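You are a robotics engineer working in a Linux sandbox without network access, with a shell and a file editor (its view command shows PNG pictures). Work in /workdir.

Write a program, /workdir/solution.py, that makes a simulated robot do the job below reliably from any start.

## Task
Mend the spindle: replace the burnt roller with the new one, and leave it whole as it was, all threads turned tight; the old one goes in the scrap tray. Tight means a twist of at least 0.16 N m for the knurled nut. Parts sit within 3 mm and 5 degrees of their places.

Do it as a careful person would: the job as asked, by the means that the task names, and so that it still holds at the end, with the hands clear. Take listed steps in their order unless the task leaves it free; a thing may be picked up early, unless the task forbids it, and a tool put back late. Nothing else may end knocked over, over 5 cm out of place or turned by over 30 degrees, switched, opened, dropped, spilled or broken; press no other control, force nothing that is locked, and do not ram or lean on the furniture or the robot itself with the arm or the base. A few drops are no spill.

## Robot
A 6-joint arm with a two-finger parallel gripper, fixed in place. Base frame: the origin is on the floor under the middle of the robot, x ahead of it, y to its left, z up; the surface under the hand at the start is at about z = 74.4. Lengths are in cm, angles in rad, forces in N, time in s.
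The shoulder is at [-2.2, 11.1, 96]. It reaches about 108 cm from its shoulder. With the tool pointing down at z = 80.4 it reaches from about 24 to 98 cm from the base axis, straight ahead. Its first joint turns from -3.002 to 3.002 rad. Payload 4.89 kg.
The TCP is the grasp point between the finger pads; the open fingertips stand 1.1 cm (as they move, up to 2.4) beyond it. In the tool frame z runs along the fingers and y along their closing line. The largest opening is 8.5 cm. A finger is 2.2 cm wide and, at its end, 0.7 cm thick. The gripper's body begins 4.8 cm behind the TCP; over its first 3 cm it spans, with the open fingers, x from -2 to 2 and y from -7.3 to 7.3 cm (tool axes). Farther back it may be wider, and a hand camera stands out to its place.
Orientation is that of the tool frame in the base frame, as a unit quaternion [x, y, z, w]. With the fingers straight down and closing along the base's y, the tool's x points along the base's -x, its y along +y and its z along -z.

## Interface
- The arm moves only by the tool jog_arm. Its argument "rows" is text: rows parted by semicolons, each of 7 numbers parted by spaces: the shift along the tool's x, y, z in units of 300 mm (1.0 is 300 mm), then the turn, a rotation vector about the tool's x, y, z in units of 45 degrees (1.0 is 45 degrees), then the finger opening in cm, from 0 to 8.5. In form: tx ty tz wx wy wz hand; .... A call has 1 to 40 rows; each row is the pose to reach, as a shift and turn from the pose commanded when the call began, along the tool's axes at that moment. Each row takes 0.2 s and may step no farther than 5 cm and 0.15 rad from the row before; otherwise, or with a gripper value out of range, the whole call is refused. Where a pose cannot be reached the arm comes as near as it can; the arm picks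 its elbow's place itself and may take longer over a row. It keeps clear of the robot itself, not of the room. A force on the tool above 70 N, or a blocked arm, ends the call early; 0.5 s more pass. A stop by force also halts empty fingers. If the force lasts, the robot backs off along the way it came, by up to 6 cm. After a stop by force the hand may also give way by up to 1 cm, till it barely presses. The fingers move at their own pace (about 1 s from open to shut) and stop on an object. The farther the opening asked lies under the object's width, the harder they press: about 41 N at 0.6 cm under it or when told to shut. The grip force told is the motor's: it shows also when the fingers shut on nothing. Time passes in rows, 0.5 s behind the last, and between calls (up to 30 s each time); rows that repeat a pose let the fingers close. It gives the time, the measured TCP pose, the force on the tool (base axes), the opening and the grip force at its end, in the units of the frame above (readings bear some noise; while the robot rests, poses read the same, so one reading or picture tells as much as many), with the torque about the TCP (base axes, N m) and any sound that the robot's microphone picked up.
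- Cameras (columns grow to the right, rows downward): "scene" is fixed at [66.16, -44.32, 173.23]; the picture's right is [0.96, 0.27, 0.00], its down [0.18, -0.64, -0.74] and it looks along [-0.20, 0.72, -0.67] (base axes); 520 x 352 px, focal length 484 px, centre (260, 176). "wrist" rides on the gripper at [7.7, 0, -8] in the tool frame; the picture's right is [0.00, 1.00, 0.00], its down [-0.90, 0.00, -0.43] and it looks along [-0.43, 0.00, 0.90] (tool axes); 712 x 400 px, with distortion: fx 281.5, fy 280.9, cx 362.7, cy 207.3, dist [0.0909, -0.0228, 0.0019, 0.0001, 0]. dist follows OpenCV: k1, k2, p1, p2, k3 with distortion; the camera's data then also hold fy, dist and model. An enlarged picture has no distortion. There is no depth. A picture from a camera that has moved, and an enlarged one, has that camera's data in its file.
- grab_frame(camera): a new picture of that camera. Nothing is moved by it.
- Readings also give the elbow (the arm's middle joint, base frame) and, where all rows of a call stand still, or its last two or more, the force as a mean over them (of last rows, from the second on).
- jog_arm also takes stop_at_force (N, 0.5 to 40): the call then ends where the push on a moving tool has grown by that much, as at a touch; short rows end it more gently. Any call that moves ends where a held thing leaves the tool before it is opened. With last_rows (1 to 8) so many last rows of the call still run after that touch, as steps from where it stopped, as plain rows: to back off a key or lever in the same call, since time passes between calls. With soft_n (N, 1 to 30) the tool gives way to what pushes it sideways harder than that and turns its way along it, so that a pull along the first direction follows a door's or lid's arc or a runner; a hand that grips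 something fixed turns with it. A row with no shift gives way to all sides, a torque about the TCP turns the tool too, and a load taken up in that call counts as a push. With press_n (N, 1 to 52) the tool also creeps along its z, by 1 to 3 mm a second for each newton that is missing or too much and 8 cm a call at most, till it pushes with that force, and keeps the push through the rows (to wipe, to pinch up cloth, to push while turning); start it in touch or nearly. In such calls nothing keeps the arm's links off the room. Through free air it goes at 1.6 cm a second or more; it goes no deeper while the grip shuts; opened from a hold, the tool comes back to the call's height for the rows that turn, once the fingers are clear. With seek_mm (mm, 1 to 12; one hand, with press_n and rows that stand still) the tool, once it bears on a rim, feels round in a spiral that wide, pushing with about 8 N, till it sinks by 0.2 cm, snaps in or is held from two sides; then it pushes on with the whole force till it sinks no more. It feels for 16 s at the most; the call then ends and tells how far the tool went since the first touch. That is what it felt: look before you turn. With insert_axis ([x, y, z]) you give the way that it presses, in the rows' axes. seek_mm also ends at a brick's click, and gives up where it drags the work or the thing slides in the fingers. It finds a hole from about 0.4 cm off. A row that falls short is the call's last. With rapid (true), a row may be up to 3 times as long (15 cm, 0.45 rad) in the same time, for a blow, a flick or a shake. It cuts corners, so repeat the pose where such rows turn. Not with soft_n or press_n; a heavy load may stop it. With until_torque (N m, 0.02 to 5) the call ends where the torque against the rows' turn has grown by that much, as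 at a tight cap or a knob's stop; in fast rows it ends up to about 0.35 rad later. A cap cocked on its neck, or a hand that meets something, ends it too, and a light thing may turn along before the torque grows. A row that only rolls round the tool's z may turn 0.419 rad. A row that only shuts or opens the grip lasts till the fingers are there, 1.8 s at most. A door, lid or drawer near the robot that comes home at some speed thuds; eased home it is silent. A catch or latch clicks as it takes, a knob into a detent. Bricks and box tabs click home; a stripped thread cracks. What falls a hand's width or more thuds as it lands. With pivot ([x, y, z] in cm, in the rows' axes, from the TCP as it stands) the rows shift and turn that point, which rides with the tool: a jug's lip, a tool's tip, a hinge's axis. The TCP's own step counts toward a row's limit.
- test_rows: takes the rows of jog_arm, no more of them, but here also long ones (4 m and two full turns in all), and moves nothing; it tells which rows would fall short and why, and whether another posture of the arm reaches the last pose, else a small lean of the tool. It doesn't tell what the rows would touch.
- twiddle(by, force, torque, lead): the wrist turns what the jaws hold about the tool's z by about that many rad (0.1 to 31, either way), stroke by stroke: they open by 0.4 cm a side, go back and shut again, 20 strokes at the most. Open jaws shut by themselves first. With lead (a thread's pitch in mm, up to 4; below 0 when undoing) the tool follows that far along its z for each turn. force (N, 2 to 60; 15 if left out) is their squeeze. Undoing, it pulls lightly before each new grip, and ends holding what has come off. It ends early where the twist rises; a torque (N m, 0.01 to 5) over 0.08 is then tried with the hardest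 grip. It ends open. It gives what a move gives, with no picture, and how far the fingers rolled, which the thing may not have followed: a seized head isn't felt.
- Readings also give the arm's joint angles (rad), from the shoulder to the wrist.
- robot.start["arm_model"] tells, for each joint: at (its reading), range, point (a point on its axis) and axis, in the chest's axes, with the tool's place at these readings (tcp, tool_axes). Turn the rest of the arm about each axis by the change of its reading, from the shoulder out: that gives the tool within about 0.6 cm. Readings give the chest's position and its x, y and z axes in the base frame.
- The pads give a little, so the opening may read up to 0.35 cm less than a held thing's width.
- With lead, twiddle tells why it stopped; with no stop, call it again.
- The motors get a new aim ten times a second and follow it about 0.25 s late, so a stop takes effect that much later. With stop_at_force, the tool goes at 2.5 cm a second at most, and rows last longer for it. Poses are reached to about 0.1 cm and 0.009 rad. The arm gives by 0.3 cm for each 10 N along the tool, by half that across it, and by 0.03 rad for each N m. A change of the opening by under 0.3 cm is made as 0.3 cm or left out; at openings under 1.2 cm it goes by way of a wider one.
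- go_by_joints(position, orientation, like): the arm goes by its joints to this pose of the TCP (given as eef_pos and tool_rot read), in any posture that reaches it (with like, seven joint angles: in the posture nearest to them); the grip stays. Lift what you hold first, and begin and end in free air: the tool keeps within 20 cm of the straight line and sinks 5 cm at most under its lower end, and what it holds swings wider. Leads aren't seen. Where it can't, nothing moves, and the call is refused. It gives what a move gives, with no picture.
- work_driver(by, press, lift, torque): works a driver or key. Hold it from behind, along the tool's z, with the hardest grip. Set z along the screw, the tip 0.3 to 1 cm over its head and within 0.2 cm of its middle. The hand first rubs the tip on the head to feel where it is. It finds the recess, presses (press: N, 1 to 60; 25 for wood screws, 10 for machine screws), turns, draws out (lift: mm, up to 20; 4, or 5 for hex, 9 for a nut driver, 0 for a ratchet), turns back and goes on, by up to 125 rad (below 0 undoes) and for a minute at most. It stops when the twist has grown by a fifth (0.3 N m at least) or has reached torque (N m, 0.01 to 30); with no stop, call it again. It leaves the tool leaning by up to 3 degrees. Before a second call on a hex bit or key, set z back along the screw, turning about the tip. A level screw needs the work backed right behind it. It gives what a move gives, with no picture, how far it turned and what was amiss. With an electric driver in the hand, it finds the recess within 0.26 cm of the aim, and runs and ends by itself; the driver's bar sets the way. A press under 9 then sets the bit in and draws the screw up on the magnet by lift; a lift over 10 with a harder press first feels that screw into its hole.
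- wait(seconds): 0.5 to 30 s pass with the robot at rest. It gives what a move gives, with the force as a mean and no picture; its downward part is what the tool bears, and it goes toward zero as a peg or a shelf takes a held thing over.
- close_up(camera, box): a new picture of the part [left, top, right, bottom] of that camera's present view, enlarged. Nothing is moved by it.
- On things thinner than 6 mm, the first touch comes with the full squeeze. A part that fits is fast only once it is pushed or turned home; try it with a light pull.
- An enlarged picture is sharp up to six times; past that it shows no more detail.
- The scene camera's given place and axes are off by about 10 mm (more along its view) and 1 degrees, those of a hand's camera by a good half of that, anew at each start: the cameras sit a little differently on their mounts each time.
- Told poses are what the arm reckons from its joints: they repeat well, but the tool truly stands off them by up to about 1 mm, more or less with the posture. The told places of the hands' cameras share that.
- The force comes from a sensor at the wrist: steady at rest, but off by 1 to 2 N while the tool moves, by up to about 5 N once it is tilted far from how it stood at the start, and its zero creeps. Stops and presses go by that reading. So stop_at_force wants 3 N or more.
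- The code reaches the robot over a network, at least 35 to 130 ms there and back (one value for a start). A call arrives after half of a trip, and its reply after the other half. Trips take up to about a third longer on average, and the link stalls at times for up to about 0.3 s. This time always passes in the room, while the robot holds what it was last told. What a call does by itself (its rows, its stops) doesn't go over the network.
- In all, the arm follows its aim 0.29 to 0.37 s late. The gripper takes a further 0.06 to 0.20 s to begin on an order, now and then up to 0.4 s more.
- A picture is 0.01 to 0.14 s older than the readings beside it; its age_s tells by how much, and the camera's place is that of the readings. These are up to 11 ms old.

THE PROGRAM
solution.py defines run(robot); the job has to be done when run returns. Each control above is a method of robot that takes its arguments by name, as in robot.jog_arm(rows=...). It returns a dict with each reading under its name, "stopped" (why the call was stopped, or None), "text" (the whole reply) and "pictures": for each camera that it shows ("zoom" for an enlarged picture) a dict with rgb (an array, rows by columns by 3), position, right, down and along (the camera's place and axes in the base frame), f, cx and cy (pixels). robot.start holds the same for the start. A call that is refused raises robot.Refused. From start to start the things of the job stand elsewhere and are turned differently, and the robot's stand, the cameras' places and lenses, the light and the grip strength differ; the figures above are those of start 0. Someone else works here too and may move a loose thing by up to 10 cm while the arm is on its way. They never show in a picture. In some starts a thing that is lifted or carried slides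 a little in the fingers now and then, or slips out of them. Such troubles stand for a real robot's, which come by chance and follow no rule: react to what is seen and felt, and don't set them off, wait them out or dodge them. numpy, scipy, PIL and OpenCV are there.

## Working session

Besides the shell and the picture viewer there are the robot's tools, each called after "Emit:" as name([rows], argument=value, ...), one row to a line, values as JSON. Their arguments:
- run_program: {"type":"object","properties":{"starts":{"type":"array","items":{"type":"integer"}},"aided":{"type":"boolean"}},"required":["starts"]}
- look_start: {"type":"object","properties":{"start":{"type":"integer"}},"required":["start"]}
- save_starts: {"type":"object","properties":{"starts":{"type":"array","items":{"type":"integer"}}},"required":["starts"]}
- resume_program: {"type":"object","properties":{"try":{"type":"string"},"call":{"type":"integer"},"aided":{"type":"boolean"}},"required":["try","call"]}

Start 0 reads:
time: 0.0
eef_pos: [31.34, 35.28, 109.98]
tool_rot: [0.0, 1.0, 0.0, 0.0]
force: [0.0, 0.0, 0.0]
wrist_torque: [0.0, 0.0, 0.0]
grip_width: 8.53
grip_force: 0.0
joint angles: [0.635, -0.183, 0.0, 1.847, 1.663, 1.571, 0.634]
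elbow: [-0.6, -4.0, 137.79]
chest position: [-0.01, -0.01, 96.0]
chest axes: [[1.0, 0.0, 0.0], [0.0, 1.0, 0.0], [0.0, 0.0, 1.0]]
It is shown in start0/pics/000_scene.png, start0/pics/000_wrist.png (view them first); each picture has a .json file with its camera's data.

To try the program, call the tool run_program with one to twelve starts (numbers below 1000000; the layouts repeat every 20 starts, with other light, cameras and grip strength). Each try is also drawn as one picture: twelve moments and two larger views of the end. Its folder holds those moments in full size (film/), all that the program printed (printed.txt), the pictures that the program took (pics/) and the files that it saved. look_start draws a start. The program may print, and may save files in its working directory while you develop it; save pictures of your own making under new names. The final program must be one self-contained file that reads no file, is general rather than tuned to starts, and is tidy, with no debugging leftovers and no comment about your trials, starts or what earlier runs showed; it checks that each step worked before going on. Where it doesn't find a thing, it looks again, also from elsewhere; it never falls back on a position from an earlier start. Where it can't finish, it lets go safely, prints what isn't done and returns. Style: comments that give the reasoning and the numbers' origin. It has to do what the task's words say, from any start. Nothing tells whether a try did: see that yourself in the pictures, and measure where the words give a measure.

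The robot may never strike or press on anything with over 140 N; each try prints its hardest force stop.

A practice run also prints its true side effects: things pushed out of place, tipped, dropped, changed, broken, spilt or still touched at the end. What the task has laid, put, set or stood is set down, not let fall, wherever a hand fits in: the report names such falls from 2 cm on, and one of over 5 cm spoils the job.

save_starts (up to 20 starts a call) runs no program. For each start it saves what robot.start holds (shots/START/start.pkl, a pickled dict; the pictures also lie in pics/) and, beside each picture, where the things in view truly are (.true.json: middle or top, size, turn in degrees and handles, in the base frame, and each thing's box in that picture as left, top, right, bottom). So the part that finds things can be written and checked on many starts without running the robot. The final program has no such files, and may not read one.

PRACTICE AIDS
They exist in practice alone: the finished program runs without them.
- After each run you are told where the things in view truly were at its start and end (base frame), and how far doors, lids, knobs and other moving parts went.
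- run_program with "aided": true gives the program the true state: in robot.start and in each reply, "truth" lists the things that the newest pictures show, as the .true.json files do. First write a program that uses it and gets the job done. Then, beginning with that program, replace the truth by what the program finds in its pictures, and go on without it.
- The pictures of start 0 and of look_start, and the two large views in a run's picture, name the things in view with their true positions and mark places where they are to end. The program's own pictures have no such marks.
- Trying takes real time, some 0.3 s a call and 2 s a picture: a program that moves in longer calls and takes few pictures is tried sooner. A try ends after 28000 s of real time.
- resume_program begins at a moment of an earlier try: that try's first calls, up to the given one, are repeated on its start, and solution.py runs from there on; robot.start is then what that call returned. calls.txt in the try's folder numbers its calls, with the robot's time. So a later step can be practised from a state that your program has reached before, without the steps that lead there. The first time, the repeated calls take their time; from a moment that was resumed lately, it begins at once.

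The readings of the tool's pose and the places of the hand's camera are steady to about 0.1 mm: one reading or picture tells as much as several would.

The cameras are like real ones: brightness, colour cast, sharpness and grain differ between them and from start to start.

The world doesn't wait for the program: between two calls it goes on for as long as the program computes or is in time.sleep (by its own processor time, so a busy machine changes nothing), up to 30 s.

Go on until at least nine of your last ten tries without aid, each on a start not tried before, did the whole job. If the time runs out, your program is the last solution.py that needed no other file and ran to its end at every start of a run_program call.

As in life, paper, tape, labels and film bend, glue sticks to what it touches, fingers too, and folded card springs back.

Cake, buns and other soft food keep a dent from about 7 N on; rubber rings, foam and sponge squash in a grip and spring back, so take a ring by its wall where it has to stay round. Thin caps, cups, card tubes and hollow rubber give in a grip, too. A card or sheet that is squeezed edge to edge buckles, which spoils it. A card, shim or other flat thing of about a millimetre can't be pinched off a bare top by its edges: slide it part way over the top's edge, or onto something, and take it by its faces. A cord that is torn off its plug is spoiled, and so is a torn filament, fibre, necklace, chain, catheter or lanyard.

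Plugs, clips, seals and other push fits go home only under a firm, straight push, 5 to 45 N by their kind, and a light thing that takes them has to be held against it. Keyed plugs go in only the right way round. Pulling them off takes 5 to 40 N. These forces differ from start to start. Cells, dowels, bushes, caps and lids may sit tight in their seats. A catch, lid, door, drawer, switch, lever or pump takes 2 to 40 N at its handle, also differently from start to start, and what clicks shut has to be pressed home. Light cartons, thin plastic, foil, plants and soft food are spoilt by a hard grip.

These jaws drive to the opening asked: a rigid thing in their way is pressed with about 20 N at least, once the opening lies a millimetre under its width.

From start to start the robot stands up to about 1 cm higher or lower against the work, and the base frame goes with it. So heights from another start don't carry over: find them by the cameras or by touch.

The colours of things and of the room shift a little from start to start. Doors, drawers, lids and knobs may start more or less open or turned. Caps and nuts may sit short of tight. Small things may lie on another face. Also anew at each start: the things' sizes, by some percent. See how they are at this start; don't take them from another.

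View /workdir/start0/pics/000_scene.png

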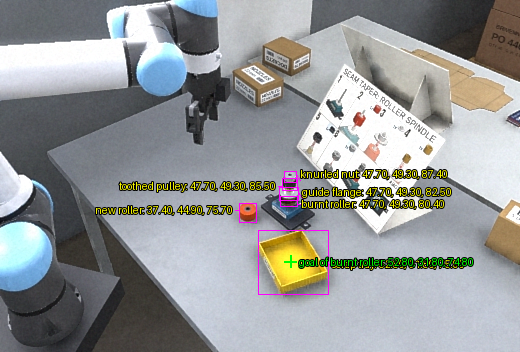

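View /workdir/start0/pics/000_wrist.png

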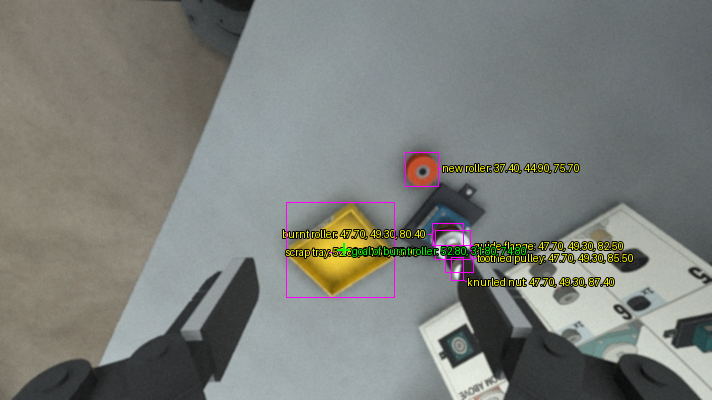

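```bash
cd /workdir; ls -laR . | head -50; cat start0/pics/*.json; nproc; python3 -c "import cv2, scipy, numpy; print(cv2.__version__, scipy.__version__, numpy.__version__)"
```

```text
.:
total 16
drwxr-xr-x  4 agent agent 4096 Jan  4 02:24 .
drwxr-xr-x 22 root  root  4096 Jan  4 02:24 ..
drwxr-xr-x  2 agent agent 4096 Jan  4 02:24 pics
drwxr-xr-x  3 agent agent 4096 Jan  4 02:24 start0

./pics:
total 8
drwxr-xr-x 2 agent agent 4096 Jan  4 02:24 .
drwxr-xr-x 4 agent agent 4096 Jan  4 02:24 ..

./start0:
total 12
drwxr-xr-x 3 agent agent 4096 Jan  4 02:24 .
drwxr-xr-x 4 agent agent 4096 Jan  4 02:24 ..
drwxr-xr-x 2 agent agent 4096 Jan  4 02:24 pics

./start0/pics:
total 692
drwxr-xr-x 2 agent agent   4096 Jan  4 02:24 .
drwxr-xr-x 3 agent agent   4096 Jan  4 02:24 ..
-rw-r--r-- 1 agent agent    195 Jan  1  1970 000_scene.json
-rw-r--r-- 1 agent agent 305569 Jan  1  1970 000_scene.png
-rw-r--r-- 1 agent agent    269 Jan  1  1970 000_wrist.json
-rw-r--r-- 1 agent agent 383688 Jan  1  1970 000_wrist.png
{"position": [66.16, -44.32, 173.23], "right": [0.9627, 0.2706, 0.0], "down": [0.181, -0.6439, -0.7434], "along": [-0.2012, 0.7156, -0.6689], "f": 483.6, "cx": 260.0, "cy": 176.0, "age_s": 0.028}{"position": [23.6, 35.29, 117.96], "right": [-0.0006, 1.0, 0.0002], "down": [0.9028, 0.0004, 0.4301], "along": [0.4301, 0.0005, -0.9028], "f": 281.5, "cx": 362.7, "cy": 207.3, "fy": 280.9, "dist": [0.0909, -0.0228, 0.0019, 0.0001, 0], "model": "radial", "age_s": 0.03}2
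4.12.0 1.16.1 2.3.5
```

Emit:
save_starts(starts=[0,1,2,3,4,5,6,7,8,9,10,11,12,13,14,15,16,17,18,19])

```text
shots/0: start.pkl, pics/000_scene.true.json, pics/000_wrist.true.json
shots/1: start.pkl, pics/000_scene.true.json, pics/000_wrist.true.json
shots/2: start.pkl, pics/000_scene.true.json, pics/000_wrist.true.json
shots/3: start.pkl, pics/000_scene.true.json, pics/000_wrist.true.json
shots/4: start.pkl, pics/000_scene.true.json, pics/000_wrist.true.json
shots/5: start.pkl, pics/000_scene.true.json, pics/000_wrist.true.json
shots/6: start.pkl, pics/000_scene.true.json, pics/000_wrist.true.json
shots/7: start.pkl, pics/000_scene.true.json, pics/000_wrist.true.json
shots/8: start.pkl, pics/000_scene.true.json, pics/000_wrist.true.json
shots/9: start.pkl, pics/000_scene.true.json, pics/000_wrist.true.json
shots/10: start.pkl, pics/000_scene.true.json, pics/000_wrist.true.json
shots/11: start.pkl, pics/000_scene.true.json, pics/000_wrist.true.json
shots/12: start.pkl, pics/000_scene.true.json, pics/000_wrist.true.json
shots/13: start.pkl, pics/000_scene.true.json, pics/000_wrist.true.json
shots/14: start.pkl, pics/000_scene.true.json, pics/000_wrist.true.json
shots/15: start.pkl, pics/000_scene.true.json, pics/000_wrist.true.json
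shots/16: start.pkl, pics/000_scene.true.json, pics/000_wrist.true.json
shots/17: start.pkl, pics/000_scene.true.json, pics/000_wrist.true.json
shots/18: start.pkl, pics/000_scene.true.json, pics/000_wrist.true.json
shots/19: start.pkl, pics/000_scene.true.json, pics/000_wrist.true.json
```

```bash
cd /workdir; ls -R shots/0; cat shots/0/pics/000_scene.true.json; echo; cat shots/0/pics/000_wrist.true.json; echo; python3 -c "
import pickle
d=pickle.load(open('shots/0/start.pkl','rb'))
for k,v in d.items():
    if k=='pictures':
        for c,p in v.items():
            print(c,{a:(b if a!='rgb' else b.shape) for a,b in p.items()})
    else: print(k,repr(v))
"
```

```text
shots/0:
pics
start.pkl

shots/0/pics:
000_scene.json
000_scene.png
000_scene.true.json
000_wrist.json
000_wrist.png
000_wrist.true.json
{"time_s": 0.0, "things": [{"name": "new roller", "centre": [37.4, 44.9, 75.7], "size": [4.7, 4.7, 2.6], "yaw": 1.0, "tilt": 0, "foot_top_z": [74.4, 77.1], "box": [239, 203, 256, 222]}, {"name": "guide flange", "centre": [47.7, 49.3, 82.5], "size": [5.1, 5.1, 1.5], "yaw": -33.0, "tilt": 0, "foot_top_z": [81.8, 83.3], "box": [279, 187, 298, 200]}, {"name": "toothed pulley", "centre": [47.7, 49.3, 85.5], "size": [3.6, 3.6, 1.5], "yaw": -33.0, "tilt": 0, "foot_top_z": [84.8, 86.3], "box": [282, 178, 297, 190]}, {"name": "knurled nut", "centre": [47.7, 49.3, 87.4], "size": [3.1, 3.1, 1.7], "yaw": -117.0, "tilt": 0, "foot_top_z": [86.6, 88.3], "box": [284, 171, 296, 182]}, {"name": "burnt roller", "centre": [47.7, 49.3, 80.4], "size": [4.7, 4.7, 2.6], "yaw": -33.0, "tilt": 0, "foot_top_z": [79.1, 81.8], "box": [280, 196, 297, 206]}, {"name": "scrap tray", "top": [52.8, 31.8, 74.8], "size": [12.9, 10.8], "yaw": -53.0}, {"name": "scrap tray", "centre": [52.8, 31.8, 75.9], "size":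 [14.5, 12.3, 3.0], "yaw": -53.0, "tilt": 0, "foot_top_z": [74.4, 77.4], "box": [258, 230, 328, 294]}]}
{"time_s": 0.0, "things": [{"name": "new roller", "centre": [37.4, 44.9, 75.7], "size": [4.7, 4.7, 2.6], "yaw": 1.0, "tilt": 0, "foot_top_z": [74.4, 77.1], "box": [405, 152, 438, 186]}, {"name": "guide flange", "centre": [47.7, 49.3, 82.5], "size": [5.1, 5.1, 1.5], "yaw": -33.0, "tilt": 0, "foot_top_z": [81.8, 83.3], "box": [435, 230, 470, 259]}, {"name": "toothed pulley", "centre": [47.7, 49.3, 85.5], "size": [3.6, 3.6, 1.5], "yaw": -33.0, "tilt": 0, "foot_top_z": [84.8, 86.3], "box": [445, 245, 473, 272]}, {"name": "knurled nut", "centre": [47.7, 49.3, 87.4], "size": [3.1, 3.1, 1.7], "yaw": -117.0, "tilt": 0, "foot_top_z": [86.6, 88.3], "box": [451, 257, 463, 280]}, {"name": "burnt roller", "centre": [47.7, 49.3, 80.4], "size": [4.7, 4.7, 2.6], "yaw": -33.0, "tilt": 0, "foot_top_z": [79.1, 81.8], "box": [432, 223, 463, 245]}, {"name": "scrap tray", "top": [52.8, 31.8, 74.8], "size": [12.9, 10.8], "yaw": -53.0}, {"name": "scrap tray", "centre": [52.8, 31.8, 75.9], "size": [14.5, 12.3, 3.0], "yaw": -53.0, "tilt": 0, "foot_top_z": [74.4, 77.4], "box": [286, 202, 394, 297]}]}
stopped None
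text 'time: 0.0\neef_pos: [31.34, 35.28, 109.98]\ntool_rot: [0.0, 1.0, 0.0, 0.0]\nforce: [0.0, 0.0, 0.0]\nwrist_torque: [0.0, 0.0, 0.0]\ngrip_width: 8.53\ngrip_force: 0.0\njoint angles: [0.635, -0.183, 0.0, 1.847, 1.663, 1.571, 0.634]\nelbow: [-0.6, -4.0, 137.79]\nchest position: [-0.01, -0.01, 96.0]\nchest axes: [[1.0, 0.0, 0.0], [0.0, 1.0, 0.0], [0.0, 0.0, 1.0]]'
time 0.0
eef_pos [31.34, 35.28, 109.98]
tool_rot [0.0, 1.0, 0.0, 0.0]
force [0.0, 0.0, 0.0]
wrist_torque [0.0, 0.0, 0.0]
grip_width 8.53
grip_force 0.0
joint angles [0.635, -0.183, 0.0, 1.847, 1.663, 1.571, 0.634]
elbow [-0.6, -4.0, 137.79]
chest position [-0.01, -0.01, 96.0]
chest axes [[1.0, 0.0, 0.0], [0.0, 1.0, 0.0], [0.0, 0.0, 1.0]]
scene {'position': array([ 66.16, -44.32, 173.23]), 'right': array([0.9627, 0.2706, 0.    ]), 'down': array([ 0.181 , -0.6439, -0.7434]), 'along': array([-0.2012,  0.7156, -0.6689]), 'f': 483.6, 'cx': 260.0, 'cy': 176.0, 'age_s': 0.028, 'rgb': (352, 520, 3)}
wrist {'position': array([ 23.6 ,  35.29, 117.96]), 'right': array([-6.e-04,  1.e+00,  2.e-04]), 'down': array([9.028e-01, 4.000e-04, 4.301e-01]), 'along': array([ 4.301e-01,  5.000e-04, -9.028e-01]), 'f': 281.5, 'cx': 362.7, 'cy': 207.3, 'fy': 280.9, 'dist': array([ 0.0909, -0.0228,  0.0019,  0.0001,  0.    ]), 'model': 'radial', 'age_s': 0.03, 'rgb': (400, 712, 3)}
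arm_model {'at': [0.63443, -0.18274, 0.0, 1.84569, 1.66347, 1.5708, 0.63425], 'range': [[-2.96706, 2.96706], [-1.65806, 1.95477], [0.0, 0.0], [0.03491, 2.86234], [-1.15192, 4.76475], [-2.96706, 2.96706], [-3.05433, 3.05433]], 'point': [[6.0, 0.0, 0.0], [-2.18, 11.11, 0.0], [-2.18, 11.11, 0.0], [-0.63, -4.01, 41.79], [30.8, 19.12, 38.18], [23.28, 29.35, 38.18], [31.33, 35.28, 28.19]], 'axis': [[0.0, 0.0, 1.0], [-0.5927, 0.8054, 0.0], [0.0, 0.0, 0.0], [-0.5927, 0.8054, 0.0], [0.5927, -0.8054, 0.0], [-0.8054, -0.5927, -0.0005], [0.0004, 0.0002, -1.0]], 'slides': [False, False, False, False, False, False, False], 'tcp': [31.34, 35.28, 13.98], 'tool_axes': [[-1.0, -0.0002, -0.0004], [-0.0002, 1.0, 0.0002], [0.0004, 0.0002, -1.0]]}
```

```bash
cd /workdir; python3 -c "
import pickle,json,numpy as np,cv2
ims=[];ws=[]
for s in range(20):
    d=pickle.load(open(f'shots/{s}/start.pkl','rb'))
    print(s,d['eef_pos'],d['tool_rot'],d['pictures']['scene']['position'], d['pictures']['scene']['f'])
    t=json.load(open(f'shots/{s}/pics/000_scene.true.json'))
    for o in (t if isinstance(t,list) else t.get('things',t)): print('   ',o)
    ims.append(d['pictures']['scene']['rgb']); ws.append(d['pictures']['wrist']['rgb'])
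print([i.shape for i in ims],[i.shape for i in ws])
" | cut -c1-260 | head -160
```

```text
0 [31.34, 35.28, 109.98] [0.0, 1.0, 0.0, 0.0] [ 66.16 -44.32 173.23] 483.6
    {'name': 'new roller', 'centre': [37.4, 44.9, 75.7], 'size': [4.7, 4.7, 2.6], 'yaw': 1.0, 'tilt': 0, 'foot_top_z': [74.4, 77.1], 'box': [239, 203, 256, 222]}
    {'name': 'guide flange', 'centre': [47.7, 49.3, 82.5], 'size': [5.1, 5.1, 1.5], 'yaw': -33.0, 'tilt': 0, 'foot_top_z': [81.8, 83.3], 'box': [279, 187, 298, 200]}
    {'name': 'toothed pulley', 'centre': [47.7, 49.3, 85.5], 'size': [3.6, 3.6, 1.5], 'yaw': -33.0, 'tilt': 0, 'foot_top_z': [84.8, 86.3], 'box': [282, 178, 297, 190]}
    {'name': 'knurled nut', 'centre': [47.7, 49.3, 87.4], 'size': [3.1, 3.1, 1.7], 'yaw': -117.0, 'tilt': 0, 'foot_top_z': [86.6, 88.3], 'box': [284, 171, 296, 182]}
    {'name': 'burnt roller', 'centre': [47.7, 49.3, 80.4], 'size': [4.7, 4.7, 2.6], 'yaw': -33.0, 'tilt': 0, 'foot_top_z': [79.1, 81.8], 'box': [280, 196, 297, 206]}
    {'name': 'scrap tray', 'top': [52.8, 31.8, 74.8], 'size': [12.9, 10.8], 'yaw': -53.0}
    {'name': 'scrap tray', 'centre': [52.8, 31.8, 75.9], 'size': [14.5, 12.3, 3.0], 'yaw': -53.0, 'tilt': 0, 'foot_top_z': [74.4, 77.4], 'box': [258, 230, 328, 294]}
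1 [-0.95, 56.43, 112.13] [0.0, 1.0, 0.0, 0.0] [ 44.98 -42.78 166.08] 483.6
    {'name': 'new roller', 'centre': [34.5, 65.2, 76.2], 'size': [4.8, 4.8, 2.7], 'yaw': -133.0, 'tilt': 0, 'foot_top_z': [74.8, 77.5], 'box': [287, 178, 297, 196]}
    {'name': 'guide flange', 'centre': [33.4, 56.1, 83.0], 'size': [5.1, 5.1, 1.5], 'yaw': -31.0, 'tilt': 0, 'foot_top_z': [82.3, 83.8], 'box': [271, 184, 290, 197]}
    {'name': 'brass spacer', 'centre': [33.4, 56.1, 84.5], 'size': [2.1, 2.1, 1.5], 'yaw': -31.0, 'tilt': 0, 'foot_top_z': [83.8, 85.3]}
    {'name': 'toothed pulley', 'centre': [33.4, 56.1, 86.1], 'size': [3.6, 3.6, 1.5], 'yaw': -31.0, 'tilt': 0, 'foot_top_z': [85.3, 86.8], 'box': [274, 175, 288, 186]}
    {'name': 'knurled nut', 'centre': [33.4, 56.1, 87.7], 'size': [3.2, 3.2, 1.7], 'yaw': -31.0, 'tilt': 0, 'foot_top_z': [86.9, 88.6], 'box': [275, 168, 288, 180]}
    {'name': 'burnt roller', 'centre': [33.4, 56.1, 80.9], 'size': [4.8, 4.8, 2.7], 'yaw': -31.0, 'tilt': 0, 'foot_top_z': [79.6, 82.3], 'box': [272, 193, 290, 204]}
    {'name': 'scrap tray', 'top': [39.8, 37.7, 75.2], 'size': [13.6, 12.3], 'yaw': -9.0}
2 [43.66, 30.3, 113.3] [-0.001, 1.0, 0.0, -0.001] [ 87.24  -8.05 142.17] 482.4
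    {'name': 'new roller', 'centre': [52.0, 67.4, 76.0], 'size': [4.8, 4.8, 2.7], 'yaw': 112.0, 'tilt': 0, 'foot_top_z': [74.6, 77.3], 'box': [287, 195, 306, 218]}
    {'name': 'guide flange', 'centre': [53.2, 58.0, 83.0], 'size': [5.2, 5.2, 1.5], 'yaw': -32.0, 'tilt': 0, 'foot_top_z': [82.2, 83.7], 'box': [267, 201, 293, 218]}
    {'name': 'brass spacer', 'centre': [53.2, 58.0, 84.5], 'size': [2.1, 2.1, 1.5], 'yaw': -32.0, 'tilt': 0, 'foot_top_z': [83.7, 85.3], 'box': [274, 202, 285, 207]}
    {'name': 'toothed pulley', 'centre': [53.2, 58.0, 86.1], 'size': [3.7, 3.7, 1.5], 'yaw': -32.0, 'tilt': 0, 'foot_top_z': [85.3, 86.8], 'box': [270, 188, 290, 203]}
    {'name': 'knurled nut', 'centre': [53.2, 58.0, 87.7], 'size': [3.2, 3.2, 1.7], 'yaw': -32.0, 'tilt': 0, 'foot_top_z': [86.9, 88.6], 'box': [272, 178, 289, 194]}
    {'name': 'burnt roller', 'centre': [53.2, 58.0, 80.8], 'size': [4.8, 4.8, 2.7], 'yaw': -32.0, 'tilt': 0, 'foot_top_z': [79.5, 82.2], 'box': [267, 213, 292, 228]}
    {'name': 'scrap tray', 'top': [70.8, 49.2, 75.0], 'size': [14.1, 11.8], 'yaw': -57.0}
3 [57.72, 2.62, 112.81] [0.0, 1.0, 0.0, 0.0] [-32.56  69.63 168.94] 483.6
    {'name': 'new roller', 'centre': [38.9, 39.6, 75.8], 'size': [4.8, 4.8, 2.7], 'yaw': 160.0, 'tilt': 0, 'foot_top_z': [74.4, 77.1], 'box': [281, 259, 301, 281]}
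    {'name': 'guide flange', 'centre': [60.7, 41.9, 82.7], 'size': [5.2, 5.2, 1.5], 'yaw': -41.0, 'tilt': 0, 'foot_top_z': [81.9, 83.5], 'box': [244, 192, 263, 205]}
    {'name': 'brass spacer', 'centre': [60.7, 41.9, 84.3], 'size': [2.1, 2.1, 1.5], 'yaw': -41.0, 'tilt': 0, 'foot_top_z': [83.5, 85.0]}
    {'name': 'toothed pulley', 'centre': [60.7, 41.9, 85.8], 'size': [3.7, 3.7, 1.5], 'yaw': -41.0, 'tilt': 0, 'foot_top_z': [85.0, 86.6], 'box': [246, 183, 261, 194]}
    {'name': 'knurled nut', 'centre': [60.7, 41.9, 87.5], 'size': [3.2, 3.2, 1.7], 'yaw': 84.0, 'tilt': 0, 'foot_top_z': [86.7, 88.4], 'box': [247, 176, 259, 188]}
    {'name': 'burnt roller', 'centre': [60.7, 41.9, 80.6], 'size': [4.8, 4.8, 2.7], 'yaw': -41.0, 'tilt': 0, 'foot_top_z': [79.2, 81.9], 'box': [245, 201, 263, 211]}
    {'name': 'scrap tray', 'top': [82.0, 27.4, 74.7], 'size': [12.9, 10.6], 'yaw': -67.0}
4 [49.19, 14.29, 115.88] [0.0, 1.0, 0.0, 0.0] [  0.66  52.93 146.79] 483.6
    {'name': 'new roller', 'centre': [58.1, 37.9, 76.0], 'size': [5.0, 5.0, 2.8], 'yaw': -73.0, 'tilt': 0, 'foot_top_z': [74.7, 77.4], 'box': [250, 245, 276, 275]}
    {'name': 'guide flange', 'centre': [59.7, 48.0, 83.2], 'size': [5.4, 5.4, 1.6], 'yaw': -44.0, 'tilt': 0, 'foot_top_z': [82.4, 84.0], 'box': [190, 232, 221, 254]}
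    {'name': 'brass spacer', 'centre': [59.7, 48.0, 84.8], 'size': [2.2, 2.2, 1.6], 'yaw': -44.0, 'tilt': 0, 'foot_top_z': [84.0, 85.6], 'box': [199, 236, 211, 241]}
    {'name': 'toothed pulley', 'centre': [59.7, 48.0, 86.4], 'size': [3.8, 3.8, 1.6], 'yaw': -44.0, 'tilt': 0, 'foot_top_z': [85.6, 87.2], 'box': [191, 219, 215, 238]}
    {'name': 'knurled nut', 'centre': [59.7, 48.0, 88.3], 'size': [3.3, 3.3, 1.8], 'yaw': -138.0, 'tilt': 0, 'foot_top_z': [87.4, 89.2], 'box': [192, 209, 212, 228]}
    {'name': 'burnt roller', 'centre': [59.7, 48.0, 81.0], 'size': [5.0, 5.0, 2.8], 'yaw': -44.0, 'tilt': 0, 'foot_top_z': [79.6, 82.4], 'box': [193, 246, 221, 263]}
    {'name': 'scrap tray', 'top': [66.3, 25.7, 75.0], 'size': [14.0, 10.8], 'yaw': -35.0}
5 [62.63, -11.64, 107.18] [0.0, 1.0, 0.0, 0.001] [ -0.94  50.46 138.4 ] 465.6
    {'name': 'new roller', 'centre': [53.4, 44.5, 76.3], 'size': [5.0, 5.0, 2.8], 'yaw': -124.0, 'tilt': 0, 'foot_top_z': [74.9, 77.7], 'box': [153, 282, 185, 317]}
    {'name': 'guide flange', 'centre': [59.6, 31.9, 83.5], 'size': [5.4, 5.4, 1.6], 'yaw': -49.0, 'tilt': 0, 'foot_top_z': [82.7, 84.3], 'box': [211, 219, 242, 239]}
    {'name': 'brass spacer', 'centre': [59.6, 31.9, 85.1], 'size': [2.2, 2.2, 1.6], 'yaw': -49.0, 'tilt': 0, 'foot_top_z': [84.3, 85.9], 'box': [220, 221, 232, 226]}
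    {'name': 'toothed pulley', 'centre': [59.6, 31.9, 86.7], 'size': [3.8, 3.8, 1.6], 'yaw': -49.0, 'tilt': 0, 'foot_top_z': [85.9, 87.5], 'box': [214, 205, 237, 223]}
    {'name': 'knurled nut', 'centre': [59.6, 31.9, 88.5], 'size': [3.3, 3.3, 1.8], 'yaw': -158.0, 'tilt': 0, 'foot_top_z': [87.6, 89.4], 'box': [215, 193, 235, 211]}
    {'name': 'burnt roller', 'centre': [59.6, 31.9, 81.3], 'size': [5.0, 5.0, 2.8], 'yaw': -49.0, 'tilt': 0, 'foot_top_z': [79.9, 82.7], 'box': [213, 232, 241, 250]}
    {'name': 'scrap tray', 'top': [73.6, 14.0, 75.2], 'size': [12.6, 10.9], 'yaw': -65.0}
    {'name': 'scrap tray', 'centre': [73.6, 14.0, 76.4], 'size': [14.1, 12.4, 3.0], 'yaw': -65.0, 'tilt': 0, 'foot_top_z': [74.9, 77.9], 'box': [241, 162, 325, 222]}
6 [52.01, 35.49, 114.0] [0.001, 1.0, 0.0, 0.0] [ 86.55  -4.22 151.29] 419.0
    {'name': 'new roller', 'centre': [41.8, 52.6, 75.9], 'size': [5.0, 5.0, 2.8], 'yaw': -45.0, 'tilt': 0, 'foot_top_z': [74.5, 77.3], 'box': [212, 157, 233, 180]}
    {'name': 'guide flange', 'centre': [56.9, 53.8, 83.0], 'size': [5.4, 5.4, 1.6], 'yaw': -35.0, 'tilt': 0, 'foot_top_z': [82.2, 83.8], 'box': [267, 163, 291, 179]}
    {'name': 'toothed pulley', 'centre': [56.9, 53.8, 86.2], 'size': [3.8, 3.8, 1.6], 'yaw': -35.0, 'tilt': 0, 'foot_top_z': [85.4, 87.0], 'box': [270, 153, 289, 167]}
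    {'name': 'knurled nut', 'centre': [56.9, 53.8, 87.9], 'size': [3.3, 3.3, 1.8], 'yaw': -35.0, 'tilt': 0, 'foot_top_z': [87.1, 88.8], 'box': [272, 144, 288, 159]}
    {'name': 'burnt roller', 'centre': [56.9, 53.8, 80.9], 'size': [5.0, 5.0, 2.8], 'yaw': -35.0, 'tilt': 0, 'foot_top_z': [79.5, 82.2], 'box': [268, 175, 290, 187]}
    {'name': 'scrap tray', 'top': [71.0, 35.6, 74.9], 'size': [13.6, 10.6], 'yaw': -2.0}
    {'name': 'scrap tray', 'centre': [71.0, 35.6, 75.9], 'size': [15.3, 12.1, 2.8], 'yaw': -2.0, 'tilt': 0, 'foot_top_z': [74.5, 77.4], 'box': [247, 234, 344, 323]}
7 [38.72, 21.68, 106.84] [0.0, 1.0, 0.0, 0.001] [ 79.42 -19.21 136.  ] 451.6
    {'name': 'new roller', 'centre': [43.2, 44.2, 74.5], 'size': [4.7, 4.7, 2.6], 'yaw': -116.0, 'tilt': 0, 'foot_top_z': [73.2, 75.9], 'box': [206, 240, 229, 264]}
    {'name': 'guide flange', 'centre': [47.3, 54.9, 81.3], 'size': [5.1, 5.1, 1.5], 'yaw': -41.0, 'tilt': 0, 'foot_top_z': [80.6, 82.1], 'box': [244, 198, 267, 212]}
    {'name': 'brass spacer', 'centre': [47.3, 54.9, 82.8], 'size': [2.1, 2.1, 1.5], 'yaw': -41.0, 'tilt': 0, 'foot_top_z': [82.1, 83.6], 'box': [251, 198, 260, 202]}
    {'name': 'toothed pulley', 'centre': [47.3, 54.9, 84.3], 'size': [3.6, 3.6, 1.5], 'yaw': -41.0, 'tilt': 0, 'foot_top_z': [83.6, 85.1], 'box': [247, 186, 264, 199]}
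    {'name': 'knurled nut', 'centre': [47.3, 54.9, 85.9], 'size': [3.1, 3.1, 1.7], 'yaw': -41.0, 'tilt': 0, 'foot_top_z': [85.1, 86.8], 'box': [248, 177, 263, 190]}
    {'name': 'burnt roller', 'centre': [47.3, 54.9, 79.2], 'size': [4.7, 4.7, 2.6], 'yaw': -41.0, 'tilt': 0, 'foot_top_z': [77.9, 80.6], 'box': [245, 208, 267, 222]}
    {'name': 'scrap tray', 'top': [57.1, 37.6, 73.6], 'size': [12.7, 11.9], 'yaw': -24.0}
    {'name': 'scrap tray', 'centre': [57.1, 37.6, 74.8], 'size': [14.2, 13.5, 3.1], 'yaw': -24.0, 'tilt': 0, 'foot_top_z': [73.2, 76.3], 'box': [216, 251, 321, 339]}
8 [49.01, 34.03, 106.92] [-0.001, 1.0, 0.0, 0.0] [ 60.57 -81.35 163.67] 483.6
    {'name': 'new roller', 'centre': [60.6, 16.6, 74.8], 'size': [4.7, 4.7, 2.6], 'yaw': 67.0, 'tilt': 0, 'foot_top_z': [73.5, 76.1], 'box': [243, 227, 261, 247]}
    {'name': 'guide flange', 'centre': [65.7, 22.7, 81.5], 'size': [5.0, 5.0, 1.5], 'yaw': -58.0, 'tilt': 0, 'foot_top_z': [80.8, 82.3], 'box': [262, 199, 280, 211]}
    {'name': 'brass spacer', 'centre': [65.7, 22.7, 83.0], 'size': [2.0, 2.0, 1.5], 'yaw': -58.0, 'tilt': 0, 'foot_top_z': [82.3, 83.8]}
    {'name': 'toothed pulley', 'centre': [65.7, 22.7, 84.5], 'size': [3.6, 3.6, 1.5], 'yaw': -58.0, 'tilt': 0, 'foot_top_z': [83.8, 85.3], 'box': [264, 190, 278, 201]}
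    {'name': 'knurled nut', 'centre': [65.7, 22.7, 86.2], 'size': [3.1, 3.1, 1.7], 'yaw': 139.0, 'tilt': 0, 'foot_top_z': [85.4, 87.1], 'box': [265, 183, 277, 194]}
    {'name': 'burnt roller', 'centre': [65.7, 22.7, 79.5], 'size': [4.7, 4.7, 2.6], 'yaw': -58.0, 'tilt': 0, 'foot_top_z': [78.2, 80.8], 'box': [262, 207, 280, 218]}
    {'name': 'scrap tray', 'top': [76.4, 3.9, 73.9], 'size': [12.8, 12.1], 'yaw': -36.0}
    {'name': 'leaflet', 'centre': [82.5, 45.0, 86.8], 'size': [42.0, 19.3, 26.5], 'yaw': -64.0, 'tilt': 0, 'foot_top_z': [73.5, 100.1], 'box': [263, 73, 391, 226]}
9 [26.95, 42.11, 108.14] [0.0, 1.0, 0.0, 0.0] [ 48.24 -38.11 135.2 ] 444.6
    {'name': 'new roller', 'centre': [39.7, 40.9, 76.1], 'size': [4.6, 4.6, 2.6], 'yaw': 93.0, 'tilt': 0, 'foot_top_z': [74.8, 77.5], 'box': [204, 216, 225, 238]}
    {'name': 'guide flange', 'centre': [55.3, 37.2, 82.8], 'size': [5.0, 5.0, 1.5], 'yaw': -48.0, 'tilt': 0, 'foot_top_z': [82.1, 83.6], 'box': [275, 205, 299, 220]}
    {'name': 'brass spacer', 'centre': [55.3, 37.2, 84.3], 'size': [2.0, 2.0, 1.5], 'yaw': -48.0, 'tilt': 0, 'foot_top_z': [83.6, 85.1], 'box': [282, 205, 292, 210]}
    {'name': 'toothed pulley', 'centre': [55.3, 37.2, 85.8], 'size': [3.6, 3.6, 1.5], 'yaw': -48.0, 'tilt': 0, 'foot_top_z': [85.1, 86.6], 'box': [278, 192, 297, 206]}
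    {'name': 'knurled nut', 'centre': [55.3, 37.2, 87.4], 'size': [3.1, 3.1, 1.7], 'yaw': -48.0, 'tilt': 0, 'foot_top_z': [86.6, 88.3], 'box': [280, 183, 296, 197]}
    {'name': 'burnt roller', 'centre': [55.3, 37.2, 80.8], 'size': [4.6, 4.6, 2.6], 'yaw': -48.0, 'tilt': 0, 'foot_top_z': [79.5, 82.1], 'box': [276, 216, 298, 230]}
    {'name': 'scrap tray', 'top': [62.0, 18.5, 75.2], 'size': [13.8, 12.1], 'yaw': -47.0}
10 [17.46, 56.16, 109.79] [0.0, 1.0, -0.001, 0.0] [ 50.6  -51.73 175.25] 483.6
    {'name': 'new roller', 'centre': [50.1, 61.7, 75.0], 'size': [4.7, 4.7, 2.6], 'yaw': 74.0, 'tilt': 0, 'foot_top_z': [73.7, 76.4], 'box': [243, 160, 258, 176]}
    {'name': 'guide flange', 'centre': [62.7, 40.2, 81.8], 'size': [5.1, 5.1, 1.5], 'yaw': -55.0, 'tilt': 0, 'foot_top_z': [81.0, 82.5], 'box': [287, 197, 306, 210]}
    {'name': 'brass spacer', 'centre': [62.7, 40.2, 83.3], 'size': [2.1, 2.1, 1.5], 'yaw': -55.0, 'tilt': 0, 'foot_top_z': [82.5, 84.0]}
    {'name': 'toothed pulley', 'centre': [62.7, 40.2, 84.8], 'size': [3.6, 3.6, 1.5], 'yaw': -55.0, 'tilt': 0, 'foot_top_z': [84.0, 85.5], 'box': [290, 189, 305, 200]}
    {'name': 'knurled nut', 'centre': [62.7, 40.2, 86.4], 'size': [3.1, 3.1, 1.7], 'yaw': -55.0, 'tilt': 0, 'foot_top_z': [85.6, 87.3], 'box': [292, 182, 304, 194]}
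    {'name': 'burnt roller', 'centre': [62.7, 40.2, 79.7], 'size': [4.7, 4.7, 2.6], 'yaw': -55.0, 'tilt': 0, 'foot_top_z': [78.4, 81.0], 'box': [288, 206, 305, 216]}
    {'name': 'scrap tray', 'top': [60.0, 21.1, 74.1], 'size': [14.5, 10.7], 'yaw': -56.0}
11 [24.67, 55.25, 106.69] [0.0, 1.0, 0.0, 0.0] [ 82.85 -41.03 176.88] 483.6
    {'name': 'new roller', 'centre': [43.3, 51.3, 76.0], 'size': [4.6, 4.6, 2.6], 'yaw': -92.0, 'tilt': 0, 'foot_top_z': [74.7, 77.3], 'box': [215, 188, 231, 206]}
    {'name': 'guide flange', 'centre': [55.8, 52.7, 82.6], 'size': [5.0, 5.0, 1.5], 'yaw': -35.0, 'tilt': 0, 'foot_top_z': [81.9, 83.4], 'box': [257, 183, 274, 195]}
    {'name': 'brass spacer', 'centre': [55.8, 52.7, 84.1], 'size': [2.0, 2.0, 1.5], 'yaw': -35.0, 'tilt': 0, 'foot_top_z': [83.4, 84.8]}
    {'name': 'toothed pulley', 'centre': [55.8, 52.7, 85.6], 'size': [3.6, 3.6, 1.5], 'yaw': -35.0, 'tilt': 0, 'foot_top_z': [84.8, 86.3], 'box': [259, 175, 272, 185]}
    {'name': 'knurled nut', 'centre': [55.8, 52.7, 87.2], 'size': [3.1, 3.1, 1.7], 'yaw': -35.0, 'tilt': 0, 'foot_top_z': [86.4, 88.0], 'box': [260, 168, 272, 179]}
    {'name': 'burnt roller', 'centre': [55.8, 52.7, 80.6], 'size': [4.6, 4.6, 2.6], 'yaw': -35.0, 'tilt': 0, 'foot_top_z': [79.3, 81.9], 'box': [257, 191, 274, 201]}
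    {'name': 'scrap tray', 'top': [79.0, 40.1, 75.0], 'size': [13.2, 10.8], 'yaw': -23.0}
12 [45.74, 28.23, 111.28] [0.001, 1.0, 0.0, 0.001] [118.26 -54.96 156.43] 483.6
    {'name': 'new roller', 'centre': [61.3, 46.8, 76.4], 'size': [4.9, 4.9, 2.8], 'yaw': -163.0, 'tilt': 0, 'foot_top_z': [75.0, 77.7], 'box': [279, 177, 296, 194]}
    {'name': 'guide flange', 'centre': [63.3, 34.8, 83.4], 'size': [5.3, 5.3, 1.6], 'yaw': -52.0, 'tilt': 0, 'foot_top_z': [82.6, 84.2], 'box': [262, 183, 281, 195]}
    {'name': 'toothed pulley', 'centre': [63.3, 34.8, 86.6], 'size': [3.8, 3.8, 1.6], 'yaw': -52.0, 'tilt': 0, 'foot_top_z': [85.8, 87.4], 'box': [264, 173, 279, 184]}
    {'name': 'knurled nut', 'centre': [63.3, 34.8, 88.4], 'size': [3.3, 3.3, 1.8], 'yaw': 158.0, 'tilt': 0, 'foot_top_z': [87.5, 89.3], 'box': [265, 165, 278, 177]}
    {'name': 'burnt roller', 'centre': [63.3, 34.8, 81.3], 'size': [4.9, 4.9, 2.8], 'yaw': -52.0, 'tilt': 0, 'foot_top_z': [79.9, 82.6], 'box': [262, 192, 281, 203]}
    {'name': 'scrap tray', 'top': [73.4, 12.4, 75.3], 'size': [13.0, 11.5], 'yaw': -58.0}
13 [2.52, 58.74, 112.1] [0.0, 1.0, 0.0, 0.0] [6.6300e+01 3.0000e-02 1.5069e+02] 435.4
    {'name': 'new roller', 'centre': [21.0, 49.5, 75.6], 'size': [5.0, 5.0, 2.8], 'yaw': -108.0, 'tilt': 0, 'foot_top_z': [74.3, 77.0], 'box': [211, 201, 234, 225]}
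    {'name': 'guide flange', 'centre': [34.7, 55.2, 82.8], 'size': [5.4, 5.4, 1.6], 'yaw': -33.0, 'tilt': 0, 'foot_top_z': [82.0, 83.6], 'box': [274, 197, 299, 214]}
    {'name': 'brass spacer', 'centre': [34.7, 55.2, 84.4], 'size': [2.2, 2.2, 1.6], 'yaw': -33.0, 'tilt': 0, 'foot_top_z': [83.6, 85.2]}
    {'name': 'toothed pulley', 'centre': [34.7, 55.2, 86.0], 'size': [3.8, 3.8, 1.6], 'yaw': -33.0, 'tilt': 0, 'foot_top_z': [85.2, 86.8], 'box': [278, 186, 297, 201]}
    {'name': 'knurled nut', 'centre': [34.7, 55.2, 87.7], 'size': [3.3, 3.3, 1.8], 'yaw': 57.0, 'tilt': 0, 'foot_top_z': [86.8, 88.6], 'box': [280, 177, 296, 193]}
    {'name': 'burnt roller', 'centre': [34.7, 55.2, 80.6], 'size': [5.0, 5.0, 2.8], 'yaw': -33.0, 'tilt': 0, 'foot_top_z': [79.2, 82.0], 'box': [275, 209, 298, 222]}
    {'name': 'scrap tray', 'top': [39.8, 40.0, 74.6], 'size': [13.3, 11.8], 'yaw': -68.0}
14 [46.7, 20.77, 111.64] [-0.002, 1.0, 0.0, 0.0] [-16.98  48.81 134.25] 461.2
    {'name': 'new roller', 'centre': [42.1, 52.9, 75.4], 'size': [4.6, 4.6, 2.6], 'yaw': 56.0, 'tilt': 0, 'foot_top_z': [74.1, 76.7], 'box': [129, 289, 159, 320]}
    {'name': 'guide flange', 'centre': [55.4, 36.8, 82.1], 'size': [5.0, 5.0, 1.5], 'yaw': -46.0, 'tilt': 0, 'foot_top_z': [81.3, 82.8], 'box': [209, 207, 235, 223]}
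    {'name': 'brass spacer', 'centre': [55.4, 36.8, 83.6], 'size': [2.0, 2.0, 1.5], 'yaw': -46.0, 'tilt': 0, 'foot_top_z': [82.8, 84.3], 'box': [216, 207, 227, 212]}
    {'name': 'toothed pulley', 'centre': [55.4, 36.8, 85.0], 'size': [3.6, 3.6, 1.5], 'yaw': -46.0, 'tilt': 0, 'foot_top_z': [84.3, 85.8], 'box': [211, 193, 231, 208]}
    {'name': 'knurled nut', 'centre': [55.4, 36.8, 86.7], 'size': [3.1, 3.1, 1.7], 'yaw': -46.0, 'tilt': 0, 'foot_top_z': [85.8, 87.5], 'box': [212, 184, 229, 199]}
    {'name': 'burnt roller', 'centre': [55.4, 36.8, 80.0], 'size': [4.6, 4.6, 2.6], 'yaw': -46.0, 'tilt': 0, 'foot_top_z': [78.7, 81.3], 'box': [210, 219, 234, 234]}
    {'name': 'scrap tray', 'top': [62.0, 20.2, 74.5], 'size': [13.5, 10.8], 'yaw': -22.0}
    {'name': 'scrap tray', 'centre': [62.0, 20.2, 75.7], 'size': [15.1, 12.3, 3.2], 'yaw': -22.0, 'tilt': 0, 'foot_top_z': [74.1, 77.3], 'box': [260, 183, 321, 237]}
15 [56.03, -1.41, 115.27] [0.0, 1.0, 0.001, 0.0] [ 98.92 -26.19 142.61] 410.1
    {'name': 'new roller', 'centre': [50.5, 40.0, 75.5], 'size': [4.9, 4.9, 2.7], 'yaw': -53.0, 'tilt': 0, 'foot_top_z': [74.1, 76.9], 'box': [262, 166, 269, 185]}
    {'name': 'guide flange', 'centre': [58.5, 31.2, 82.5], 'size': [5.2, 5.2, 1.6], 'yaw': -51.0, 'tilt': 0, 'foot_top_z': [81.7, 83.3], 'box': [264, 180, 288, 196]}
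    {'name': 'brass spacer', 'centre': [58.5, 31.2, 84.1], 'size': [2.1, 2.1, 1.6], 'yaw': -51.0, 'tilt': 0, 'foot_top_z': [83.3, 84.8]}
    {'name': 'toothed pulley', 'centre': [58.5, 31.2, 85.6], 'size': [3.7, 3.7, 1.6], 'yaw': -51.0, 'tilt': 0, 'foot_top_z': [84.8, 86.4], 'box': [268, 169, 286, 183]}
    {'name': 'knurled nut', 'centre': [58.5, 31.2, 87.3], 'size': [3.2, 3.2, 1.7], 'yaw': -51.0, 'tilt': 0, 'foot_top_z': [86.4, 88.2], 'box': [269, 160, 285, 175]}
    {'name': 'burnt roller', 'centre': [58.5, 31.2, 80.4], 'size': [4.9, 4.9, 2.7], 'yaw': -51.0, 'tilt': 0, 'foot_top_z': [79.0, 81.7], 'box': [265, 191, 287, 204]}
    {'name': 'scrap tray', 'top': [67.6, 11.7, 74.5], 'size': [13.4, 10.6], 'yaw': -48.0}
    {'name': 'scrap tray', 'centre': [67.6, 11.7, 75.6], 'size': [15.0, 12.0, 2.8], 'yaw': -48.0, 'tilt': 0, 'foot_top_z': [74.1, 77.0], 'box': [219, 247, 286, 322]}
16 [55.66, 11.63, 107.99] [-0.001, 1.0, 0.0, 0.0] [ 76.74 -51.77 138.05] 429.1
    {'name': 'new roller', 'centre': [55.3, 19.3, 76.1], 'size': [4.7, 4.7, 2.6], 'yaw': 20.0, 'tilt': 0, 'foot_top_z': [74.8, 77.4], 'box': [223, 218, 244, 241]}
    {'name': 'guide flange', 'centre': [62.6, 28.9, 82.8], 'size': [5.1, 5.1, 1.5], 'yaw': -59.0, 'tilt': 0, 'foot_top_z': [82.1, 83.6], 'box': [263, 180, 286, 193]}
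    {'name': 'brass spacer', 'centre': [62.6, 28.9, 84.4], 'size': [2.1, 2.1, 1.5], 'yaw': -59.0, 'tilt': 0, 'foot_top_z': [83.6, 85.1], 'box': [270, 179, 279, 184]}
    {'name': 'toothed pulley', 'centre': [62.6, 28.9, 85.9], 'size': [3.6, 3.6, 1.5], 'yaw': -59.0, 'tilt': 0, 'foot_top_z': [85.1, 86.6], 'box': [266, 168, 283, 180]}
    {'name': 'knurled nut', 'centre': [62.6, 28.9, 87.6], 'size': [3.1, 3.1, 1.7], 'yaw': 87.0, 'tilt': 0, 'foot_top_z': [86.7, 88.4], 'box': [268, 160, 282, 172]}
    {'name': 'burnt roller', 'centre': [62.6, 28.9, 80.8], 'size': [4.7, 4.7, 2.6], 'yaw': -59.0, 'tilt': 0, 'foot_top_z': [79.5, 82.1], 'box': [264, 190, 285, 202]}
    {'name': 'scrap tray', 'top': [69.5, 3.4, 75.1], 'size': [13.2, 11.6], 'yaw': -59.0}
    {'name': 'scrap tray', 'centre': [69.5, 3.4, 76.3], 'size': [14.7, 13.2, 3.1], 'yaw': -59.0, 'tilt': 0, 'foot_top_z': [74.8, 77.9], 'box': [240, 253, 336, 340]}
17 [48.29, 16.36, 113.64] [0.001, 1.0, -0.001, 0.0] [ 87.15 -16.64 183.98] 483.6
    {'name': 'new roller', 'centre': [51.9, 63.3, 75.0], 'size': [4.7, 4.7, 2.6], 'yaw': -62.0, 'tilt': 0, 'foot_top_z': [73.7, 76.3], 'box': [273, 176, 290, 195]}
    {'name': 'guide flange', 'centre': [48.3, 54.8, 81.7], 'size': [5.1, 5.1, 1.5], 'yaw': -39.0, 'tilt': 0, 'foot_top_z': [81.0, 82.5], 'box': [247, 183, 266, 196]}
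    {'name': 'brass spacer', 'centre': [48.3, 54.8, 83.2], 'size': [2.1, 2.1, 1.5], 'yaw': -39.0, 'tilt': 0, 'foot_top_z': [82.5, 84.0]}
    {'name': 'toothed pulley', 'centre': [48.3, 54.8, 84.7], 'size': [3.6, 3.6, 1.5], 'yaw': -39.0, 'tilt': 0, 'foot_top_z': [84.0, 85.5], 'box': [249, 177, 264, 187]}
    {'name': 'knurled nut', 'centre': [48.3, 54.8, 86.4], 'size': [3.1, 3.1, 1.7], 'yaw': -39.0, 'tilt': 0, 'foot_top_z': [85.5, 87.2], 'box': [250, 170, 263, 182]}
    {'name': 'burnt roller', 'centre': [48.3, 54.8, 79.7], 'size': [4.7, 4.7, 2.6], 'yaw': -39.0, 'tilt': 0, 'foot_top_z': [78.4, 81.0], 'box': [248, 192, 266, 202]}
    {'name': 'scrap tray', 'top': [54.3, 39.5, 74.0], 'size': [12.7, 12.3], 'yaw': -74.0}
18 [48.36, 41.74, 111.35] [0.0, 1.0, 0.0, 0.0] [ 78.22  -6.83 142.19] 483.6
    {'name': 'new roller', 'centre': [31.3, 55.3, 76.1], 'size': [4.6, 4.6, 2.6], 'yaw': 127.0, 'tilt': 0, 'foot_top_z': [74.8, 77.4], 'box': [214, 179, 237, 203]}
    {'name': 'guide flange', 'centre': [43.0, 57.3, 82.7], 'size': [5.0, 5.0, 1.5], 'yaw': -31.0, 'tilt': 0, 'foot_top_z': [82.0, 83.5], 'box': [268, 175, 294, 193]}
    {'name': 'brass spacer', 'centre': [43.0, 57.3, 84.2], 'size': [2.0, 2.0, 1.5], 'yaw': -31.0, 'tilt': 0, 'foot_top_z': [83.5, 85.0], 'box': [276, 177, 287, 181]}
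    {'name': 'toothed pulley', 'centre': [43.0, 57.3, 85.7], 'size': [3.5, 3.5, 1.5], 'yaw': -31.0, 'tilt': 0, 'foot_top_z': [85.0, 86.4], 'box': [271, 164, 292, 178]}
    {'name': 'knurled nut', 'centre': [43.0, 57.3, 87.3], 'size': [3.1, 3.1, 1.7], 'yaw': -31.0, 'tilt': 0, 'foot_top_z': [86.5, 88.2], 'box': [273, 153, 291, 169]}
    {'name': 'burnt roller', 'centre': [43.0, 57.3, 80.7], 'size': [4.6, 4.6, 2.6], 'yaw': -31.0, 'tilt': 0, 'foot_top_z': [79.4, 82.0], 'box': [268, 187, 293, 202]}
    {'name': 'scrap tray', 'top': [59.7, 48.0, 75.2], 'size': [13.4, 11.4], 'yaw': -54.0}
    {'name': 'scrap tray', 'centre': [59.7, 48.0, 76.4], 'size': [15.0, 13.0, 3.2], 'yaw': -54.0, 'tilt': 0, 'foot_top_z': [74.8, 78.0], 'box': [293, 234, 387, 317]}
    {'name': 'leaflet', 'centre': [65.7, 71.0, 88.1], 'size': [42.0, 19.3, 26.5], 'yaw': -37.0, 'tilt': 0, 'foot_top_z': [74.8, 101.3], 'box': [323, 43, 520, 313]}
19 [55.65, -13.84, 108.06] [0.0, 1.0, 0.0, 0.0] [ -3.15  36.79 142.71] 477.2
```

```bash
cd /workdir; mkdir -p v; python3 -c "
import pickle,json,numpy as np,cv2
ims=[];ws=[]
for s in range(20):
    d=pickle.load(open(f'shots/{s}/start.pkl','rb'))
    a=d['pictures']['scene']['rgb'].copy(); cv2.putText(a,str(s),(5,25),0,0.9,(255,0,0),2); ims.append(a)
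    a=d['pictures']['wrist']['rgb'].copy(); cv2.putText(a,str(s),(5,25),0,0.9,(255,0,0),2); ws.append(cv2.resize(a,None,fx=0.7,fy=0.7,interpolation=cv2.INTER_AREA))
g=lambda L:np.vstack([np.hstack(L[i:i+4]) for i in range(0,20,4)])[:,:,::-1]
cv2.imwrite('v/scenes.png',g(ims)); cv2.imwrite('v/wrists.png',g(ws))
"
```

```text
(no output)
```

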